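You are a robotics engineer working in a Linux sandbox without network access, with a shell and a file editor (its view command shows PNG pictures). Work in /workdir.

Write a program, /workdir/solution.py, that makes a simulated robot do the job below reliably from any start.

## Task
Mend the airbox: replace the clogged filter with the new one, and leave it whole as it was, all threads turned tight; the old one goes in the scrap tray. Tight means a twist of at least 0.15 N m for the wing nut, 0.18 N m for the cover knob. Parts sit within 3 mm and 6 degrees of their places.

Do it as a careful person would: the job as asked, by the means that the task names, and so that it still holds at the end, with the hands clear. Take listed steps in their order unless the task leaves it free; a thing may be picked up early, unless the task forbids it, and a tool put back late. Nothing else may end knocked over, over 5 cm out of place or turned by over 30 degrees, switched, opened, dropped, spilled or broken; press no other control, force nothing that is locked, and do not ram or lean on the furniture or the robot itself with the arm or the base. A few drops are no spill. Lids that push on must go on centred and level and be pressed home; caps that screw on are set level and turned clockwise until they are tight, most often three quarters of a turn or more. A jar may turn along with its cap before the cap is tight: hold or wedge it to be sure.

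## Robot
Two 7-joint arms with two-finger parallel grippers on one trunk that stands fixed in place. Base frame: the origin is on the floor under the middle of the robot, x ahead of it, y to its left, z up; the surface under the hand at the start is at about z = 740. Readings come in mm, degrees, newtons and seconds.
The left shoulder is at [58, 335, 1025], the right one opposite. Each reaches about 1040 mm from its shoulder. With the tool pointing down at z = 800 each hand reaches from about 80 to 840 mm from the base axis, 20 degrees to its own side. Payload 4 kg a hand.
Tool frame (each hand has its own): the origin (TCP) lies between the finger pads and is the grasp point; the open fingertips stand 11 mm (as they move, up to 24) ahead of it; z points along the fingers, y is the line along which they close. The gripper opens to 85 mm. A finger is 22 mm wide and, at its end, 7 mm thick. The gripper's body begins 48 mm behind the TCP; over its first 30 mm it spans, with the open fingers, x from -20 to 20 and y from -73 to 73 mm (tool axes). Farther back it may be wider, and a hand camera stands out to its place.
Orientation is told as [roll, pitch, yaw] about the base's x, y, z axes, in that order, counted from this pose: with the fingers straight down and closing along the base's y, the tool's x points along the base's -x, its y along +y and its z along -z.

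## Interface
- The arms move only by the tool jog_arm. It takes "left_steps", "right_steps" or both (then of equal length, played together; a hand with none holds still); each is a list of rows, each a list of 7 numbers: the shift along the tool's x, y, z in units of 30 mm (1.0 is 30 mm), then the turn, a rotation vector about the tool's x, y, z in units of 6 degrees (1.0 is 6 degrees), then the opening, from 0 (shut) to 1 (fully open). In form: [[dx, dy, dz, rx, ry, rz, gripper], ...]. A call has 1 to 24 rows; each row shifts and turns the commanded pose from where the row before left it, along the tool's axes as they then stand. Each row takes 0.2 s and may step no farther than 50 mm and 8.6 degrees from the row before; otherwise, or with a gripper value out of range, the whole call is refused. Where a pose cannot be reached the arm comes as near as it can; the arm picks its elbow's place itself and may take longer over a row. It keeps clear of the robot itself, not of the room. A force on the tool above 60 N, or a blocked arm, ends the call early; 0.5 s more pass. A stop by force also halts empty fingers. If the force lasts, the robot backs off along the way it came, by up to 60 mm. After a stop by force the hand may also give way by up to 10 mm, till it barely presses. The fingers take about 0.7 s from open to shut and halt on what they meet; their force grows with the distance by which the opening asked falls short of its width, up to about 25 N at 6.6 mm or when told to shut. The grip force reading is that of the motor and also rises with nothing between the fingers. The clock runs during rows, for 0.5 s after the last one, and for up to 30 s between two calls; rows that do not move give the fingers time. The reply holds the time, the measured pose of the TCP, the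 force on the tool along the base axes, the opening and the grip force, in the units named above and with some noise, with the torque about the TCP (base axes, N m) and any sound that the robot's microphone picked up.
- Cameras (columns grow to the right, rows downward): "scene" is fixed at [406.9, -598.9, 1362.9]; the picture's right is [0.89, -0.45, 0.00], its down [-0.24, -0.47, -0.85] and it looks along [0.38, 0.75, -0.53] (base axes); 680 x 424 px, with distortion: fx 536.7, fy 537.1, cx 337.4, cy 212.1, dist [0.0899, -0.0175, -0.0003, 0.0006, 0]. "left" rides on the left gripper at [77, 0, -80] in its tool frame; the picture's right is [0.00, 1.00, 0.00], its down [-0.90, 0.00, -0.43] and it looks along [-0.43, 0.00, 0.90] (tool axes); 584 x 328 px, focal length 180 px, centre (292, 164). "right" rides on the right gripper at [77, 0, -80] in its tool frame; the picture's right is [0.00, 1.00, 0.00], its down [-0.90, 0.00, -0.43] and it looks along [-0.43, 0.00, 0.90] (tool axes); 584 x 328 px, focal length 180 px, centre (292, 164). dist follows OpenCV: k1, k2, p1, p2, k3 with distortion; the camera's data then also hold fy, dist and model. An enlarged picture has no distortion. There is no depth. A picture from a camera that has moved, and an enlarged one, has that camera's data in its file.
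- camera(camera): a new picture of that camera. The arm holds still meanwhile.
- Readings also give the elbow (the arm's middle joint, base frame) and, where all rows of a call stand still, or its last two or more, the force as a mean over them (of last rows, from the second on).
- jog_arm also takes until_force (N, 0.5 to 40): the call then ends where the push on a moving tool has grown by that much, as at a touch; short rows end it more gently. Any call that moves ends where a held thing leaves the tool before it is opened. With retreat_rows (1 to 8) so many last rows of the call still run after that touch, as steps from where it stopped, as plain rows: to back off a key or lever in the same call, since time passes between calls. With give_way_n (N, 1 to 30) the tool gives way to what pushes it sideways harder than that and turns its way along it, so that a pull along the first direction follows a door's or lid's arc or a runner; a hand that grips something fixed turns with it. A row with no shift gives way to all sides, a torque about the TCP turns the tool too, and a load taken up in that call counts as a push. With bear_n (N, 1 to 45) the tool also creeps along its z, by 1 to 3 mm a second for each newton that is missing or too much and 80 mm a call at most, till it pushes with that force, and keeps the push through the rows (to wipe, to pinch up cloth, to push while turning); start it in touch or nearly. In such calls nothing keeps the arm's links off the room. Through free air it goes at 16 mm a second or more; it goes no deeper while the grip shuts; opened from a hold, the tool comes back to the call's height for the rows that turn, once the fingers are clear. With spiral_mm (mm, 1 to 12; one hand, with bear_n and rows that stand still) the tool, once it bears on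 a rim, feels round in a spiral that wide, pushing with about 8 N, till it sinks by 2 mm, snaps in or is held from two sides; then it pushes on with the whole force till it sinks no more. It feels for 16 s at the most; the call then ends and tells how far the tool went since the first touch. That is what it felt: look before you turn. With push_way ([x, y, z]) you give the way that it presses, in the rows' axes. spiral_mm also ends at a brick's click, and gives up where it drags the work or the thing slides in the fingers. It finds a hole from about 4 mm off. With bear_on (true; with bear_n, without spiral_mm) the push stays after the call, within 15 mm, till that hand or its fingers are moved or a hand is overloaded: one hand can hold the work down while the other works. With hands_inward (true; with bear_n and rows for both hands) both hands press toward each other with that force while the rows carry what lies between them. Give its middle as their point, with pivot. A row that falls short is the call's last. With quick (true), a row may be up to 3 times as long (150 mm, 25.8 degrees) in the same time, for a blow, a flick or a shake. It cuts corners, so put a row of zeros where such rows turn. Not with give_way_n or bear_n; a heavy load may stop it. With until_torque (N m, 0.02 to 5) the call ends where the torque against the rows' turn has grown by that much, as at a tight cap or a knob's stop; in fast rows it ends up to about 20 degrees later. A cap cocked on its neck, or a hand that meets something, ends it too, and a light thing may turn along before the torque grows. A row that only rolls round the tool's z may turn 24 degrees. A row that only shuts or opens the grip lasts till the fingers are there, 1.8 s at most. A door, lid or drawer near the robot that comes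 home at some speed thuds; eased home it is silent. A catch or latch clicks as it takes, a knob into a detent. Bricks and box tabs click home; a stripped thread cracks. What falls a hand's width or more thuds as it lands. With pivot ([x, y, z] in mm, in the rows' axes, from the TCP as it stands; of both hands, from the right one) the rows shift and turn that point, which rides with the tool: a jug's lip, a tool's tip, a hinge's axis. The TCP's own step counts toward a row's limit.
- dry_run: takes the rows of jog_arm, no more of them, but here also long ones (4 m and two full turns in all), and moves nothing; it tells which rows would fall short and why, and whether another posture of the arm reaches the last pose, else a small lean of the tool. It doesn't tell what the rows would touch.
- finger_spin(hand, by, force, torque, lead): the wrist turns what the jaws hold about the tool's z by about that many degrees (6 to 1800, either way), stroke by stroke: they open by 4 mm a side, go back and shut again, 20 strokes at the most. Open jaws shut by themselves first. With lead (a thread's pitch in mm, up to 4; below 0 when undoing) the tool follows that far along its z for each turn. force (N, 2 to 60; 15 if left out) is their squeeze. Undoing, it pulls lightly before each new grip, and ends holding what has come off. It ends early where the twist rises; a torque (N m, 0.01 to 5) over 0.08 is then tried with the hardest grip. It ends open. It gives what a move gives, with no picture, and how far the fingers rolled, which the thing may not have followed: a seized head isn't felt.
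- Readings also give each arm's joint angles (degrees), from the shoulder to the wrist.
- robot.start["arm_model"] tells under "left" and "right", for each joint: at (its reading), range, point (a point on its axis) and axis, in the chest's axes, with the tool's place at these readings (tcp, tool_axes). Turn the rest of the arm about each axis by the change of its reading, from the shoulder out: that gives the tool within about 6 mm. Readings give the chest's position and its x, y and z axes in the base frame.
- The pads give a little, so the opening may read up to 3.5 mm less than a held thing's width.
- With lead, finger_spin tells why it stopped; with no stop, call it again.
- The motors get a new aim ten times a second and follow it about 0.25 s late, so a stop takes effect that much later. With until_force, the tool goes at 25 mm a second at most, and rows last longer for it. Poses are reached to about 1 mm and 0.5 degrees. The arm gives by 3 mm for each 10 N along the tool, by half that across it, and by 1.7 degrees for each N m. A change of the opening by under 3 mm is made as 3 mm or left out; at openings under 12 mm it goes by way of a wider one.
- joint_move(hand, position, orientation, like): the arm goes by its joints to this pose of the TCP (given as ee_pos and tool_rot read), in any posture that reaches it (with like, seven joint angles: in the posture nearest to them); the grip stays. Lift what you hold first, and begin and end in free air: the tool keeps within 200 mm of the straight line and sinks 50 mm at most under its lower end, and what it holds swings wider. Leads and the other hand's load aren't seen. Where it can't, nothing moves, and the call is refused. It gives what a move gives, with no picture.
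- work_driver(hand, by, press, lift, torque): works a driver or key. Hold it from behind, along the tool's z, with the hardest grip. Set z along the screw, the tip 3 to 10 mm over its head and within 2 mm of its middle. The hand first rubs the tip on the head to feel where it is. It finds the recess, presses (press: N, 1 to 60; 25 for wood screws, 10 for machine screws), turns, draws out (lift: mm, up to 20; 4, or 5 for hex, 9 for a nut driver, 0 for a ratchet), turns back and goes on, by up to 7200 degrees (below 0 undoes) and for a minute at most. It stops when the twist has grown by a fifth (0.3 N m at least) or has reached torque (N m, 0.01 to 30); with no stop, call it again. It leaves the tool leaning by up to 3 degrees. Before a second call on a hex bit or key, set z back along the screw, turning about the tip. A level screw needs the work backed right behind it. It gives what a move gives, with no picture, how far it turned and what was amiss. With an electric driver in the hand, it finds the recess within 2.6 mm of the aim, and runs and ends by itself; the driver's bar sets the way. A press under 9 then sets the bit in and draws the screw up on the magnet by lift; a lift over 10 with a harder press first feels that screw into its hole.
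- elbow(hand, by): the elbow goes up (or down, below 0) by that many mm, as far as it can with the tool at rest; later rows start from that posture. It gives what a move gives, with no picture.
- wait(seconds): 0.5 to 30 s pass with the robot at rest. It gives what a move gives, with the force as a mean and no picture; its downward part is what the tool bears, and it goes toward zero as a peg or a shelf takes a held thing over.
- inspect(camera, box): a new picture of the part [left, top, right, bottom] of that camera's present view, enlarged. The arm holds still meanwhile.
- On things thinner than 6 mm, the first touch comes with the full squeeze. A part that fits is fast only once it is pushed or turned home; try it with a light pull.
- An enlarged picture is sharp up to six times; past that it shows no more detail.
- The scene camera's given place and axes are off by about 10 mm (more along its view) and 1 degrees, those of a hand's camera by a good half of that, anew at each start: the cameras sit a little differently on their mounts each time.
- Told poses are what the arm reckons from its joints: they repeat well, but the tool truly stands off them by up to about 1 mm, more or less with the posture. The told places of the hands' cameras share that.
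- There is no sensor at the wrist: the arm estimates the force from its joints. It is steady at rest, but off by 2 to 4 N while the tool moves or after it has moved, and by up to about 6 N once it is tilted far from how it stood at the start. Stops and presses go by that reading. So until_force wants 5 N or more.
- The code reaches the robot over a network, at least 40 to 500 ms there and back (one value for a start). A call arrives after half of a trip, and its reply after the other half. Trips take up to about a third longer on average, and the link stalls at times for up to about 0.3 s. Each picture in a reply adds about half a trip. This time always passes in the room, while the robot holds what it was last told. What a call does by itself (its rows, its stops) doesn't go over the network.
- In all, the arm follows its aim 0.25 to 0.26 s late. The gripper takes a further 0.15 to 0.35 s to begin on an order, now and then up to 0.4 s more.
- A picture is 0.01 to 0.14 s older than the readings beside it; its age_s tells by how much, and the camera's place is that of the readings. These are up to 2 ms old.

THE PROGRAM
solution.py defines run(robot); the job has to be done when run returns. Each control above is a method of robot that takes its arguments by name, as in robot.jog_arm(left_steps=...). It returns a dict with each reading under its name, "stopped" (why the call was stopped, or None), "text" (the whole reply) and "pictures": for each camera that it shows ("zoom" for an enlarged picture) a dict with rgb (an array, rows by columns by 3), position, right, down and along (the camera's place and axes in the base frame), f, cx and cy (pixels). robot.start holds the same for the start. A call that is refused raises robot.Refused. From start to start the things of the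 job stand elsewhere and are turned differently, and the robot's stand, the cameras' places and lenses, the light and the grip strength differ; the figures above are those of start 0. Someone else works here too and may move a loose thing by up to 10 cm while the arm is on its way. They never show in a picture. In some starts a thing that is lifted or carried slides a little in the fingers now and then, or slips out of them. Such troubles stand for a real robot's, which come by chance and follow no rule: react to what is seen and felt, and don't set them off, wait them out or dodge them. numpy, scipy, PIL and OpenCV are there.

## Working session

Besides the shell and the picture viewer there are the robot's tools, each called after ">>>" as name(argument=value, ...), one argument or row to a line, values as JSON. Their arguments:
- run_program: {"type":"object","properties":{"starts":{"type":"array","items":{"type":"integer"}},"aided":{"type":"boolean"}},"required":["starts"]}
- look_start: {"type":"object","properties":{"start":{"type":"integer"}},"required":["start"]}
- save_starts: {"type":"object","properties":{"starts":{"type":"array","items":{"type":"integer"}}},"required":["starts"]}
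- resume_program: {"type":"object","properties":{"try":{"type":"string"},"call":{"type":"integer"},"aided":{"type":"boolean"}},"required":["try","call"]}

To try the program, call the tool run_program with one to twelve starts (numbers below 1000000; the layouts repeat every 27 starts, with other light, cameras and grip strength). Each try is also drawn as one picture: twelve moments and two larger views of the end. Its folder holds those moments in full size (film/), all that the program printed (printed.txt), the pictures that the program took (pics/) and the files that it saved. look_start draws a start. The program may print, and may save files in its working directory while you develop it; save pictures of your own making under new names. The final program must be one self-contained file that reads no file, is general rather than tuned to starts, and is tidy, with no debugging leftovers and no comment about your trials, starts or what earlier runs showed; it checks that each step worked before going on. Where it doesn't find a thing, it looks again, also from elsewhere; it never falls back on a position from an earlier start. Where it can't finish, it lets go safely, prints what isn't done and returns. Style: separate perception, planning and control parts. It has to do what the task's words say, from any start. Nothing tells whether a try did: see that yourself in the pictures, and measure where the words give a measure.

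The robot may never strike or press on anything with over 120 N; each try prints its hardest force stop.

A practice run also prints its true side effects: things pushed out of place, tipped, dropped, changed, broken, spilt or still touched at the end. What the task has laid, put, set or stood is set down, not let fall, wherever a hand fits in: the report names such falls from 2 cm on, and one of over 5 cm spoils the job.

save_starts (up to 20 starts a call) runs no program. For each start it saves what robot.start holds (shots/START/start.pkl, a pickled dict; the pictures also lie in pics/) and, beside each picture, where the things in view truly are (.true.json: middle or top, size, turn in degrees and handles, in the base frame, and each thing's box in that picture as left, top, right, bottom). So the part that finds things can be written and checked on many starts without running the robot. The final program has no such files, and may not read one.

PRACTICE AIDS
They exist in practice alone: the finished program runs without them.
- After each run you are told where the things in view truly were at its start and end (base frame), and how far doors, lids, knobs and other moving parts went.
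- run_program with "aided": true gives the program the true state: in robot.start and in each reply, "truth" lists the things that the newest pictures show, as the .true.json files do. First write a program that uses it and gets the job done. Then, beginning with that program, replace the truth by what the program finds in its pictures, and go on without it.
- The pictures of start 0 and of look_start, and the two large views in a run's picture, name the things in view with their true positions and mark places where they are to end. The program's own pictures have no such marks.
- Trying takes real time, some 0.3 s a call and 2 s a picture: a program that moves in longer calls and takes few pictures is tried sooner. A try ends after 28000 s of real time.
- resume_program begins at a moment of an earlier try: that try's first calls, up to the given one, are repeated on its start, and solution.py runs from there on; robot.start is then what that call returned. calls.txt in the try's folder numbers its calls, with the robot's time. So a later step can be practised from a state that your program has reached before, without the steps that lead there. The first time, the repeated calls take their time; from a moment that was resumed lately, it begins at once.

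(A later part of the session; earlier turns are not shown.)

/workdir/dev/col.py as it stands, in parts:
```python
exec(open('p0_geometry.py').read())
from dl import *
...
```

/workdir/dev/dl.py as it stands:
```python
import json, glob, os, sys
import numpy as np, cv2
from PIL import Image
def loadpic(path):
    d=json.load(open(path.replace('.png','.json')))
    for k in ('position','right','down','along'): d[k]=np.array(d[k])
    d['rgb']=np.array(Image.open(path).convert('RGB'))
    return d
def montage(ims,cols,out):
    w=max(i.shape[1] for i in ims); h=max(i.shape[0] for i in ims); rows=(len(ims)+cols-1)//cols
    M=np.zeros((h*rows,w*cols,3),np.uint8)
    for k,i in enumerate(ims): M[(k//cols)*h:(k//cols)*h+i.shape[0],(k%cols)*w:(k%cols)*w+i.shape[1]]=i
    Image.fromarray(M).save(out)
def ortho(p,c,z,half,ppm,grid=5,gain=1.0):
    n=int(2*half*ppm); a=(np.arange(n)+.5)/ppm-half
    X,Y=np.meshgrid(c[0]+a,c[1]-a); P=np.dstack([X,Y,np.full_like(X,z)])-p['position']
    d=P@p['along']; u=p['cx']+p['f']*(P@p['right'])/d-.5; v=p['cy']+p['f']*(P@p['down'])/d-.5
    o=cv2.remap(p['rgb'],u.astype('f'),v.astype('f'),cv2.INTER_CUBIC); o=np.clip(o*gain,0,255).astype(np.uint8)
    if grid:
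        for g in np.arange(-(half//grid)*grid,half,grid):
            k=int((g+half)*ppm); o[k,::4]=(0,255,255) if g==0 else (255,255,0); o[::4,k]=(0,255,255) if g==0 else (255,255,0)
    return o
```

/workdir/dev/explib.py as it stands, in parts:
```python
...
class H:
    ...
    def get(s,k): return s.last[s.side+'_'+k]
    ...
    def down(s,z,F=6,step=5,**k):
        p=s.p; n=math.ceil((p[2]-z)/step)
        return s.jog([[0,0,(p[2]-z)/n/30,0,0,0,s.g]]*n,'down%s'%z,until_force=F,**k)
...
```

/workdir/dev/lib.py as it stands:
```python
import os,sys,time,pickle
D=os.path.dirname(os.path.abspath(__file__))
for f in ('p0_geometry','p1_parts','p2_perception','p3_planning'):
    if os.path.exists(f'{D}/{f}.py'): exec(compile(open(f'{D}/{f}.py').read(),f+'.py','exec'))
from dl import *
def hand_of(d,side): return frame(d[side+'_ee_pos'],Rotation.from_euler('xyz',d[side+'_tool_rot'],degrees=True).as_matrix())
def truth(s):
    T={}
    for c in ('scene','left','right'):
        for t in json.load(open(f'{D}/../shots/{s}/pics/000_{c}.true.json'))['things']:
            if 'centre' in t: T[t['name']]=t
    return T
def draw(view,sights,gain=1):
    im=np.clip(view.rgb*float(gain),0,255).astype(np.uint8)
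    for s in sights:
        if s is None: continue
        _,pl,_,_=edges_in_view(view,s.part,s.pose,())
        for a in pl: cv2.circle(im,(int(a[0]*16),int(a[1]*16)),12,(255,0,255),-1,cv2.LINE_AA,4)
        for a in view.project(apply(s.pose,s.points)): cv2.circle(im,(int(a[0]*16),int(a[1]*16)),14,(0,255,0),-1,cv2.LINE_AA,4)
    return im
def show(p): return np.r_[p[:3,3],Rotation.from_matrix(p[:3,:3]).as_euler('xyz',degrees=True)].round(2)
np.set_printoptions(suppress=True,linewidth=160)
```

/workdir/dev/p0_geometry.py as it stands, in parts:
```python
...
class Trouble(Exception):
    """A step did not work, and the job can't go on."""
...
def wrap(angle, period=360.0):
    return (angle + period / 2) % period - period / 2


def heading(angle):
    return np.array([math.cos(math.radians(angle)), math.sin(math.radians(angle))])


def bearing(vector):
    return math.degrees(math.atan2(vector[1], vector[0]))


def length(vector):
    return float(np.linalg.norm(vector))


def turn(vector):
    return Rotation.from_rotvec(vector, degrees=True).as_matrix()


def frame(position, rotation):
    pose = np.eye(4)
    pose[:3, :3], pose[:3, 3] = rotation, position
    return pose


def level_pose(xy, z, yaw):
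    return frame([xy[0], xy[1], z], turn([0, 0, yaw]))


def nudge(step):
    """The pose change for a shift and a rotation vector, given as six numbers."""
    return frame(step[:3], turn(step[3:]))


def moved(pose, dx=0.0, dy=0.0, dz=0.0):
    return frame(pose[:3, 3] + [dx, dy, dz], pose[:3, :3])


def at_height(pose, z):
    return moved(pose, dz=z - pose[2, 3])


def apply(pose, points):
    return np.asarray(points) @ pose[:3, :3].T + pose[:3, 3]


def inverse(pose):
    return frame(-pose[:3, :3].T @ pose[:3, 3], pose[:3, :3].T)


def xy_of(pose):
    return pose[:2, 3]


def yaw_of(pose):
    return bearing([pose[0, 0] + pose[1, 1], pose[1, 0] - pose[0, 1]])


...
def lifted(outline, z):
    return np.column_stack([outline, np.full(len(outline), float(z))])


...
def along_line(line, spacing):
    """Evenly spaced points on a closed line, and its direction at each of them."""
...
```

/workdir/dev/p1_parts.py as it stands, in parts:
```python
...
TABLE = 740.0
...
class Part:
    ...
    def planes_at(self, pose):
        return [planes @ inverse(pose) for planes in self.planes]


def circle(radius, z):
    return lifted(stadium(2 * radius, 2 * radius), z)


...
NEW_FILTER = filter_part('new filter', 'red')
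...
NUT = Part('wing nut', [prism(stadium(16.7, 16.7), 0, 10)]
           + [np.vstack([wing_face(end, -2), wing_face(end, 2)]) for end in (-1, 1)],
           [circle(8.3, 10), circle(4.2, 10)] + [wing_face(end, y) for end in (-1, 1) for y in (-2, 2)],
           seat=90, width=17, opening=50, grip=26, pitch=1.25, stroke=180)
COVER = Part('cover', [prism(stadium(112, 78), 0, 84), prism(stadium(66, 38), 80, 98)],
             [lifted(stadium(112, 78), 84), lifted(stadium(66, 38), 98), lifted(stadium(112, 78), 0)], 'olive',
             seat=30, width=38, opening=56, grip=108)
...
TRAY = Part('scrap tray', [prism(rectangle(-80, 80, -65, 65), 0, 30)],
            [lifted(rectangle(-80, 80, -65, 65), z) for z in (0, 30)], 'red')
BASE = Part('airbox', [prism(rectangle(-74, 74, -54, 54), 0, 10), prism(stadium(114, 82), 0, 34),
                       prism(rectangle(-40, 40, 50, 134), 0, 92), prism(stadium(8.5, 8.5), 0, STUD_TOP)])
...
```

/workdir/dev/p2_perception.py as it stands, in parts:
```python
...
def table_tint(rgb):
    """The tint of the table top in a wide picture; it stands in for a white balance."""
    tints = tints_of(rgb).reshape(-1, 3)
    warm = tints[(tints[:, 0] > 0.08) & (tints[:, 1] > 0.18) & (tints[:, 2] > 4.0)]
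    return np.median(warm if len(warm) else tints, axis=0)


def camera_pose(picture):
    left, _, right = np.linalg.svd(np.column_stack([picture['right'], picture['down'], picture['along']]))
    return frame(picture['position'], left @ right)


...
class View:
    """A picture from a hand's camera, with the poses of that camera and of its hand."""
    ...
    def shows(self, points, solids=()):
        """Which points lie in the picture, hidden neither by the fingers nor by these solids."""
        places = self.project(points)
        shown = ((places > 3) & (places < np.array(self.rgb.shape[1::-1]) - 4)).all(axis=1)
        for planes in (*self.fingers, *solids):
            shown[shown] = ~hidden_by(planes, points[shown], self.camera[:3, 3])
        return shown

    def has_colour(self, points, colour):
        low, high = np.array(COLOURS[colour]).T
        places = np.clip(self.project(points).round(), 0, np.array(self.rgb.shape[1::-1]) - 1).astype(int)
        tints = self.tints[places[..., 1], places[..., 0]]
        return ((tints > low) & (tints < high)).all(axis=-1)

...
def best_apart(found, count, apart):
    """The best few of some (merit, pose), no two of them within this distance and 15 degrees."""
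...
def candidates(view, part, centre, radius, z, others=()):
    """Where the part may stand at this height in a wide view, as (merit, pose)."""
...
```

View /tmp/o.png

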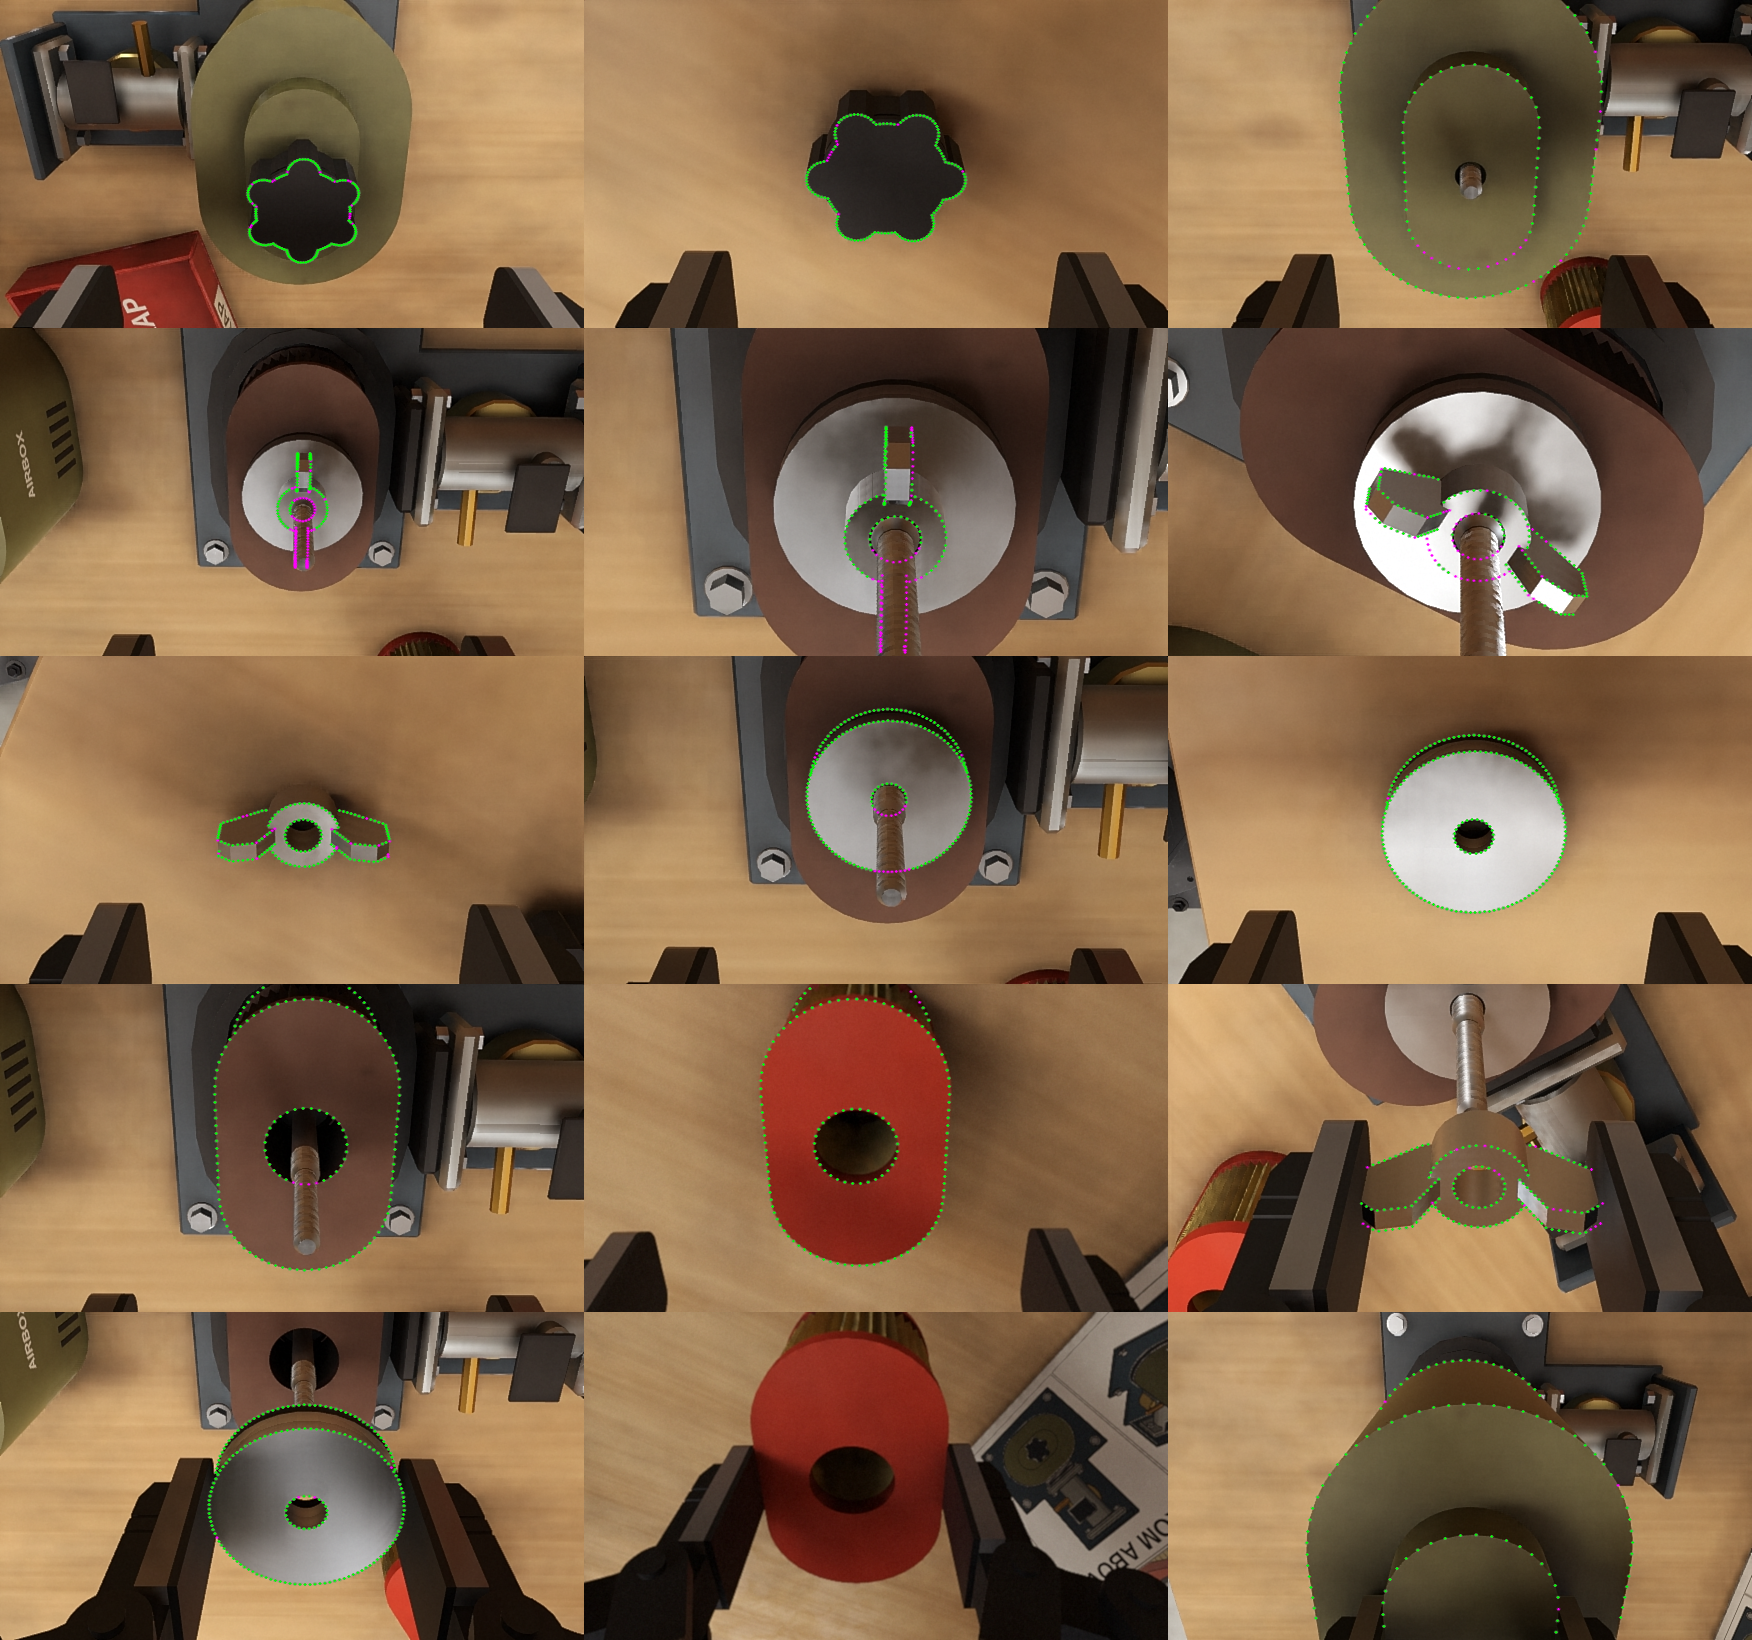

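```bash
cd /workdir/dev; sed -i 's/wing_face(end, -2), wing_face(end, 2)/wing_face(end, -1.75), wing_face(end, 1.75)/; s/for y in (-2, 2)\]/for y in (-1.75, 1.75)]/' p1_parts.py
cat > p3_planning.py <<'EOF'
# ======================================================================================================================
# Planning
# ======================================================================================================================

WRIST = 310.0               # from the TCP up to the middle of the wrist
STRETCH = 722.0             # the farthest that the wrist may be from the shoulder
MAX_ROLL = 130.0            # how far the hand may turn from the middle of its last joint's range
CELL = 5.0
GRID_CORNER = np.array([0.0, -1000.0])
GRID = np.stack(np.meshgrid(np.arange(240), np.arange(400), indexing='ij'), axis=-1) * CELL + GRID_CORNER


class Reach:
    """What one arm can do with its hand pointing down."""

    def __init__(self, shoulder):
        self.shoulder = shoulder

    def distance(self, xy):
        return np.linalg.norm(np.asarray(xy) - self.shoulder[:2], axis=-1)

    def yaw_for(self, xy, roll):
        """The hand's yaw here at which its last joint stands so far from the middle of its range."""
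        return bearing(xy - self.shoulder[:2]) + 180 + roll

    def roll(self, hand):
        return wrap(yaw_of(hand) - self.yaw_for(xy_of(hand), 0))

    def leaned(self, hand):
        """The pose, leaned about the TCP toward the shoulder if the wrist would be out of reach."""
        outward = heading(bearing(xy_of(hand) - self.shoulder[:2]))
        lean = turn([0.25 * outward[1], -0.25 * outward[0], 0])
        for _ in range(160):
            if length(apply(hand, [0, 0, WRIST]) - self.shoulder) <= STRETCH:
                break
            hand = frame(hand[:3, 3], lean @ hand[:3, :3])
        return hand

    def line(self, start, roll, goal, step):
        """Poses on the straight way from the start, where the wrist has this roll; it never turns past its stop."""
        yaws = self.yaw_for(xy_of(start), roll), self.yaw_for(xy_of(goal), self.roll(goal))
        leans = [Rotation.from_matrix(pose[:3, :3] @ turn([0, 0, -yaw])).as_rotvec(degrees=True)
                 for pose, yaw in zip((start, goal), yaws)]
        count = max(1, math.ceil(length(goal[:3, 3] - start[:3, 3]) / step), math.ceil(abs(yaws[1] - yaws[0]) / 7.5))
        while True:
            poses = [self.leaned(frame(start[:3, 3] + share * (goal[:3, 3] - start[:3, 3]),
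                                       turn(leans[0] + share * (leans[1] - leans[0]))
                                       @ turn([0, 0, yaws[0] + share * (yaws[1] - yaws[0])])))
                     for share in np.arange(1, count + 1) / count]
            if count > 100 or all(length(steps_of(inverse(a) @ b)[3:]) < 8.4 for a, b in zip(poses, poses[1:])):
                return poses
            count += 1 + count // 4


def hand_points(opening):
    """Points on the underside of the hand, its camera and its wrist, in the hand's frame."""
    fingers = [(x, side * (opening / 2 + y), z) for side in (-1, 1) for x in (-12, 12)
               for y, z in ((0, -24), (13, -24), (34, 12))]
    body = [(x, y, 48) for x in (-22, 22) for y in np.linspace(-75, 75, 9)]
    camera = [(x, y, 60) for x in (-98, -80, -62) for y in (-18, 0, 18)]
    return np.vstack([fingers, body, camera, circle(45, 70), circle(68, 76)])


def underside(part):
    """Points that cover a part's underside, in its own frame."""
    corners = np.vstack(part.solids)[:, :2]
    rim = along_line(lifted(corners[ConvexHull(corners).vertices], 0), 12)[0]
    return np.vstack([rim * share for share in (1, 0.7, 0.35)] + [np.zeros((1, 3))])


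def cells_of(xy):
    return np.clip(np.round((xy - GRID_CORNER) / CELL), 0, np.array(GRID.shape[:2]) - 1).astype(np.int32)


def clearance(mask):
    """For each cell, how far it is to the nearest one outside the mask."""
    return ndimage.distance_transform_edt(mask) * CELL


class Table:
    """A map of the table: where it is bare, where the known things stand, and what else stands on it."""

    def __init__(self):
        self.poses = {}
        self.bare = np.zeros(GRID.shape[:2], bool)
        self.strange = np.zeros(GRID.shape[:2])
        self.from_edge = np.zeros(GRID.shape[:2])

    def survey(self, views):
        """Whatever is on the table, and is neither wood nor known, is taken to be tall."""
        points = lifted(GRID.reshape(-1, 2), TABLE)
        wood = sum(view.shows(points) & view.has_colour(points, 'wood') for view in views).reshape(GRID.shape[:2]) > 0
        wood = ndimage.binary_opening(ndimage.binary_closing(wood), iterations=2)
        known = clearance(self.known_heights() == 0) <= 25
        labels, _ = ndimage.label(wood | known)
        self.bare = labels == labels[tuple(cells_of(xy_of(self.poses[BASE])))]
        behind_edge = np.maximum.accumulate(self.bare, axis=0)
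        strange = ndimage.binary_opening(behind_edge & ~self.bare, iterations=2)
        self.strange = np.where(strange, np.minimum(20 + 2.5 * clearance(strange), 270), 0)
        self.from_edge = clearance(behind_edge)

    def known_heights(self, without=None):
        heights = np.zeros(GRID.shape[:2])
        for part, pose in self.poses.items():
            for solid in part.solids if part is not without else ():
                corners = apply(pose, solid)
                covered = np.zeros(heights.shape, np.uint8)
                cv2.fillConvexPoly(covered, cv2.convexHull(cells_of(corners[:, :2])[:, ::-1].copy()), 1)
                heights = np.maximum(heights, covered * (corners[:, 2].max() - TABLE))
        return heights

    def tops(self, without=None):
        """The z of the tallest thing within 10 mm of each cell; far below the table where there is none."""
        heights = ndimage.maximum_filter(np.maximum(self.known_heights(without), self.strange), 5)
        return np.where(heights > 0, TABLE + heights, 0.0)

    def solids(self, without=None):
        """The known things, as they hide others from a camera."""
        return [planes for part, pose in self.poses.items() if part not in (without, TRAY)
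                for planes in part.planes_at(pose)[-1 if part is BASE and self.on_stud(without) else 0:]]

    def on_stud(self, part):
        return part in self.poses and length(xy_of(self.poses[part]) - xy_of(self.poses[BASE])) < 12

    def in_tray(self, part):
        corners = apply(inverse(self.poses[TRAY]) @ self.poses[part], part.solids[0])
        return bool((np.abs(corners[:, :2]) < [80, 65]).all() and corners[:, 2].min() < 12)


def overlap(tops, points):
    """How far these points would have to rise to pass over everything."""
    cells = cells_of(points[:, :2])
    return float((tops[cells[:, 0], cells[:, 1]] - points[:, 2]).max())


def best_grasp(tops, reach, part, pose):
    """Of the ways to hold a part at this pose, the one with the most room; gives (cost, hand pose)."""
    options = []
    points = hand_points(part.opening)
    for angle in np.arange(0, 360, part.period or 30):
        hand = pose @ nudge([0, 0, part.grip, 0, 0, angle])
        roll = abs(reach.roll(hand))
        if roll <= MAX_ROLL:
            crowding = max(0.0, overlap(tops, apply(reach.leaned(hand), points)) + 10)
            options.append((crowding + roll / 100, hand))
    return min(options, key=lambda option: option[0])


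def free_place(table, part, reaches, near):
    """A level pose on the bare table for a part, where each of these arms has room to take it again."""
    tops = table.tops(without=part)
    room = clearance(table.bare & (tops == 0))
    for margin in (35, 20, 5):
        usable = (room > part.radius + margin) & (table.from_edge > part.radius + 20 + margin)
        for reach in reaches:
            usable &= (reach.distance(GRID) > 340) & (reach.distance(GRID) < 650)
        usable[np.arange(usable.shape[0]) % 3 > 0] = usable[:, np.arange(usable.shape[1]) % 3 > 0] = False
        spots = GRID[usable]
        costs = (np.linalg.norm(spots - near, axis=1) - 1.5 * np.minimum(room[usable], part.radius + 60)
                 - np.minimum(table.from_edge[usable], 130))
        for spot in spots[np.argsort(costs)[:60]]:
            for roll in (0, 45, -45, 90):
                pose = level_pose(spot, TABLE, reaches[0].yaw_for(spot, roll))
                if all(best_grasp(tops, reach, part, pose)[0] < 1.3 for reach in reaches):
                    return pose
    raise Trouble(f'there is no room on the table for the {part.name}')


def route(tops, reach, start, roll, goal, points):
    """The corners of a way for the hand: straight if that is clear, else up, over and down."""
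    def rise_needed(first, last):
        return max(overlap(tops, apply(pose, points)) + 8 for pose in reach.line(first, roll, last, 10))

    if rise_needed(start, goal) <= 0:
        return [goal]
    z = min(start[2, 3], goal[2, 3])
    z = min(z + max(0.0, rise_needed(at_height(start, z), at_height(goal, z))), TABLE + 320)
    corners = [at_height(start, z)] if z > start[2, 3] + 1 else []
    return corners + ([at_height(goal, z)] if z > goal[2, 3] + 1 else []) + [goal]


EOF
python3 - <<'EOF'
s=open('p0_geometry.py').read()
s=s.replace('''def moved(pose''','''def steps_of(change):
    """The six numbers that nudge takes for this pose change."""
    return np.concatenate([change[:3, 3], Rotation.from_matrix(change[:3, :3]).as_rotvec(degrees=True)])


def moved(pose''')
open('p0_geometry.py','w').write(s)
EOF
cat > t3.py <<'EOF'
from lib import *
S=[int(a) for a in sys.argv[1:]] or sorted(int(s) for s in os.listdir('../shots'))
ims=[]
for s in S:
    d=pickle.load(open(f'../shots/{s}/start.pkl','rb')); T=truth(s)
    for o in (s%27,s%27+27):
        for k,v in truth(o).items(): T.setdefault(k,v)
    views=[View(d['pictures'][c],inverse(hand_of(d,c))@camera_pose(d['pictures'][c]),np.eye(4),table_tint(d['pictures'][c]['rgb']),85) for c in ('left','right')]
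    t=time.time(); out=''; found={}
    for part,n,z in ((COVER,'airbox cover',770),(NEW_FILTER,'new filter',740),(TRAY,'scrap tray',740)):
        out+=' | '+n[:5]
        for v in views:
            c=best_apart(candidates(v,part,xy_of(v.hand),600,z),3,15)
            ref=T[n]['centre'][:2] if n in T else None
            out+=' ['+' '.join('%.2f:%s'%(m,'%d'%length(xy_of(p)-ref) if ref else '%d,%d'%tuple(xy_of(p))) for m,p in c)+']'
            if c and c[0][0]>found.get(part,(0,))[0]: found[part]=c[0]
    print(s,out,round(time.time()-t,1))
    pickle.dump({k.name:v[1] for k,v in found.items()},open(f'/tmp/found{s}.pkl','wb'))
EOF
python3 t3.py
```

```text
0  | airbo [0.55:5 0.34:17 0.29:14] [0.57:8 0.33:8 0.31:22] | new f [0.66:11 0.27:359 0.24:367] [0.76:7 0.30:370 0.20:319] | scrap [0.64:7 0.41:9 0.26:26] [0.42:13 0.17:92 0.12:118] 2.4
1  | airbo [0.10:278 0.08:157 0.03:241] [0.18:21 0.02:90 0.00:40] | new f [0.79:6 0.23:483 0.21:495] [0.80:7 0.33:451 0.33:421] | scrap [0.71:5 0.46:14 0.36:9] [0.67:8 0.38:40 0.33:34] 2.2
2  | airbo [0.61:4 0.31:14 0.30:22] [0.53:5 0.22:18 0.22:12] | new f [0.79:4 0.35:358 0.27:335] [0.75:2 0.21:259 0.20:337] | scrap [0.58:8 0.28:25 0.25:24] [0.39:4 0.22:29 0.18:33] 4.1
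3  | airbo [0.49:5 0.26:19 0.23:10] [0.39:2 0.21:14 0.18:25] | new f [0.80:15 0.34:480 0.29:464] [0.74:4 0.38:490 0.37:469] | scrap [0.57:12 0.40:21 0.22:32] [0.54:3 0.51:22 0.38:18] 3.4
4  | airbo [0.33:5 0.24:15 0.22:30] [0.62:9 0.36:24 0.32:21] | new f [0.78:10 0.37:445 0.34:21] [0.76:7 0.31:416 0.30:400] | scrap [0.58:645,374 0.37:635,363 0.27:629,379] [0.65:653,368 0.38:662,348 0.31:662,384] 2.4
5  | airbo [0.49:11 0.24:14 0.14:16] [0.47:1 0.27:15 0.24:21] | new f [0.81:11 0.15:24 0.12:13] [0.76:2 0.39:198 0.37:180] | scrap [0.06:33 0.03:223 0.03:207] [0.61:5 0.28:25 0.27:21] 1.5
6  | airbo [0.58:3 0.19:15 0.18:27] [0.57:15 0.31:30 0.25:34] | new f [0.76:4 0.35:497 0.29:518] [0.33:481 0.28:513 0.28:489] | scrap [0.68:7 0.30:13 0.28:27] [0.36:22 0.33:17 0.32:4] 2.5
7  | airbo [0.38:16 0.19:61 0.09:80] [0.52:7 0.37:24 0.16:20] | new f [0.80:13 0.28:552 0.26:513] [0.79:7 0.27:557 0.27:526] | scrap [0.72:721,199 0.37:706,194 0.22:725,178] [0.72:726,209 0.51:706,178 0.29:731,189] 2.2
8  | airbo [0.44:4 0.24:13 0.18:19] [0.64:11 0.23:29 0.14:18] | new f [0.83:5 0.38:255 0.28:222] [0.78:8 0.36:242 0.33:207] | scrap [0.67:3 0.32:22 0.24:20] [0.78:10 0.44:36 0.37:29] 1.5
9  | airbo [0.49:4 0.29:17 0.25:20] [0.53:3 0.18:19 0.15:19] | new f [0.80:5 0.35:532 0.27:565] [0.68:4 0.37:539 0.31:525] | scrap [0.62:3 0.28:18 0.26:16] [0.60:7 0.32:15 0.28:14] 1.5
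10  | airbo [0.59:8 0.34:10 0.14:21] [0.58:4 0.30:13 0.24:25] | new f [0.80:8 0.23:15 0.22:322] [0.75:3 0.29:299 0.28:285] | scrap [0.42:6 0.14:26 0.13:23] [0.71:3 0.35:13 0.26:14] 2.2
11  | airbo [0.52:8 0.30:20 0.28:24] [0.54:11 0.32:30 0.24:13] | new f [0.81:4 0.32:346 0.28:311] [0.78:5 0.33:322 0.30:262] | scrap [0.59:8 0.22:29 0.18:24] [0.50:15 0.37:27 0.30:43] 2.2
12  | airbo [0.37:9 0.31:22 0.13:54] [0.56:7 0.36:12 0.23:24] | new f [0.81:4 0.21:392 0.19:20] [0.78:6 0.29:373 0.27:353] | scrap [0.53:1 0.36:29 0.28:23] [0.43:10 0.22:23 0.16:35] 2.8
13  | airbo [0.28:19 0.25:14 0.07:152] [0.50:1 0.24:27 0.12:24] | new f [0.80:15 0.37:476 0.27:500] [0.76:4 0.28:467 0.27:430] | scrap [0.50:7 0.34:22 0.24:20] [0.56:5 0.42:30 0.33:21] 2.5
14  | airbo [0.57:4 0.31:19 0.28:19] [0.53:0 0.35:17 0.25:24] | new f [0.82:3 0.33:353 0.27:376] [0.75:3 0.36:350 0.35:326] | scrap [0.57:6 0.24:22 0.22:25] [0.57:5 0.32:23 0.21:17] 3.5
15  | airbo [0.07:21 0.06:20 0.06:57] [0.32:25 0.25:38 0.21:62] | new f [0.76:5 0.33:417 0.27:10] [0.76:3 0.31:401 0.26:380] | scrap [0.73:752,178 0.30:747,193 0.27:768,168] [0.38:753,186 0.25:774,201 0.19:733,211] 3.2
16  | airbo [0.54:7 0.46:19 0.45:8] [0.16:66 0.07:51 0.05:86] | new f [0.80:6 0.33:449 0.24:9] [0.77:8 0.33:446 0.32:372] | scrap [0.69:715,241 0.35:700,245 0.34:714,261] [0.68:702,230 0.41:697,215 0.41:728,216] 3.4
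27  | airbo [0.53:14 0.46:5 0.30:19] [0.25:13 0.13:29 0.08:41] | new f [0.63:16 0.33:365 0.29:405] [0.77:16 0.40:326 0.35:334] | scrap [0.65:2 0.32:23 0.16:31] [0.25:60 0.20:8 0.19:13] 1.4
28  | airbo [0.55:6 0.36:16 0.21:11] [0.54:2 0.44:14 0.39:29] | new f [0.81:8 0.26:513 0.26:528] [0.79:0 0.37:461 0.35:492] | scrap [0.73:8 0.36:15 0.24:30] [0.76:5 0.45:28 0.38:19] 3.3
29  | airbo [0.42:4 0.31:17 0.19:12] [0.63:7 0.27:16 0.08:175] | new f [0.70:6 0.38:362 0.27:319] [0.76:6 0.30:351 0.28:363] | scrap [0.59:13 0.28:27 0.13:43] [0.59:8 0.49:33 0.36:16] 1.8
30  | airbo [0.21:29 0.15:38 0.15:59] [0.40:2 0.10:22 0.07:37] | new f [0.77:9 0.29:495 0.28:495] [0.74:6 0.33:463 0.27:485] | scrap [0.56:2 0.35:20 0.32:17] [0.54:3 0.47:26 0.31:22] 2.1
31  | airbo [0.44:1 0.28:21 0.25:521] [0.24:15 0.22:18 0.17:38] | new f [0.75:2 0.39:15 0.37:441] [0.78:10 0.34:415 0.34:393] | scrap [0.56:636,360 0.30:616,366 0.24:626,380] [0.56:639,352 0.39:649,317 0.36:649,333] 3.8
32  | airbo [0.59:1 0.37:14 0.24:16] [0.59:3 0.27:21 0.17:31] | new f [0.67:0 0.23:15 0.22:201] [0.79:3 0.36:176 0.35:196] | scrap [0.32:0 0.14:38 0.11:31] [0.54:7 0.32:27 0.28:28] 3.4
33  | airbo [0.60:8 0.21:16 0.19:37] [0.64:9 0.31:30 0.30:183] | new f [0.61:9 0.40:507 0.33:524] [0.32:449 0.32:435 0.29:451] | scrap [0.63:13 0.31:26 0.27:11] [] 2.6
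34  | airbo [0.52:5 0.20:23 0.19:28] [0.42:4 0.32:30 0.25:18] | new f [0.83:4 0.37:553 0.24:529] [0.80:0 0.32:528 0.29:523] | scrap [0.66:729,202 0.31:713,197 0.26:743,192] [0.73:724,192 0.43:719,166 0.33:719,207] 3.0
35  | airbo [0.45:6 0.18:31 0.11:56] [0.56:16 0.46:2 0.37:23] | new f [0.83:5 0.32:253 0.30:272] [0.77:13 0.29:228 0.27:263] | scrap [0.54:4 0.35:18 0.27:11] [0.56:17 0.43:14 0.28:20] 1.6
36  | airbo [0.48:10 0.37:10 0.10:298] [0.54:16 0.33:28 0.15:37] | new f [0.73:3 0.32:528 0.23:14] [0.80:13 0.33:547 0.28:490] | scrap [0.62:6 0.28:22 0.22:29] [0.62:22 0.45:13 0.37:10] 2.6
37  | airbo [0.29:26 0.25:12 0.14:169] [0.54:5 0.26:21 0.18:40] | new f [0.79:14 0.23:346 0.16:35] [0.74:5 0.28:284 0.25:324] | scrap [0.44:16 0.16:39 0.15:5] [0.60:7 0.37:24 0.23:28] 1.7
38  | airbo [0.06:78 0.05:291 0.03:104] [0.35:14 0.17:42 0.17:71] | new f [0.82:8 0.33:352 0.26:326] [0.77:9 0.32:349 0.31:319] | scrap [0.61:7 0.28:14 0.21:22] [0.60:12 0.42:22 0.42:30] 2.4
39  | airbo [0.54:2 0.28:15 0.20:38] [0.51:5 0.22:21 0.17:30] | new f [0.80:8 0.26:390 0.22:364] [0.73:2 0.30:423 0.30:388] | scrap [0.59:7 0.23:12 0.23:16] [0.21:32 0.07:40 0.06:48] 2.0
40  | airbo [0.46:3 0.32:18 0.23:32] [0.51:5 0.25:28 0.21:16] | new f [0.78:4 0.34:481 0.30:503] [0.78:3 0.34:439 0.31:449] | scrap [0.56:5 0.26:23 0.20:14] [0.48:14 0.28:32 0.23:33] 1.8
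41  | airbo [0.15:65 0.13:73 0.13:43] [0.53:7 0.18:14 0.17:22] | new f [0.76:10 0.34:351 0.28:314] [0.74:6 0.32:355 0.30:313] | scrap [0.56:11 0.34:28 0.28:14] [0.60:4 0.30:20 0.29:17] 2.8
42  | airbo [0.11:22 0.09:61 0.08:39] [0.13:26 0.03:168 0.02:145] | new f [0.78:14 0.32:408 0.29:406] [0.78:12 0.36:394 0.33:380] | scrap [0.70:748,177 0.27:733,198 0.27:738,162] [0.31:752,174 0.29:767,190 0.11:731,190] 1.1
43  | airbo [0.02:108 0.02:96 0.02:90] [0.56:4 0.24:30 0.18:30] | new f [0.80:6 0.24:436 0.20:17] [0.76:4 0.32:388 0.31:452] | scrap [0.71:711,243 0.37:697,248 0.34:707,262] [0.51:718,236 0.40:704,222 0.33:734,221] 1.4
60  | airbo [0.21:19 0.17:13 0.13:26] [0.54:21 0.34:34 0.33:197] | new f [0.37:495 0.29:519 0.26:480] [0.34:477 0.33:463 0.29:458] | scrap [0.47:7 0.21:8 0.16:32] [0.24:30 0.20:30 0.15:53] 2.6
87  | airbo [0.49:11 0.15:26 0.09:226] [0.51:6 0.35:14 0.21:26] | new f [0.65:16 0.39:513 0.28:545] [0.73:7 0.37:482 0.36:458] | scrap [0.62:8 0.30:23 0.26:20] [0.42:24 0.35:11 0.25:27] 2.7
114  | airbo [0.63:3 0.30:17 0.26:17] [0.58:12 0.26:179 0.25:11] | new f [0.34:504 0.27:535 0.23:485] [0.32:471 0.31:454 0.29:471] | scrap [0.50:2 0.27:14 0.23:27] [] 1.7
```

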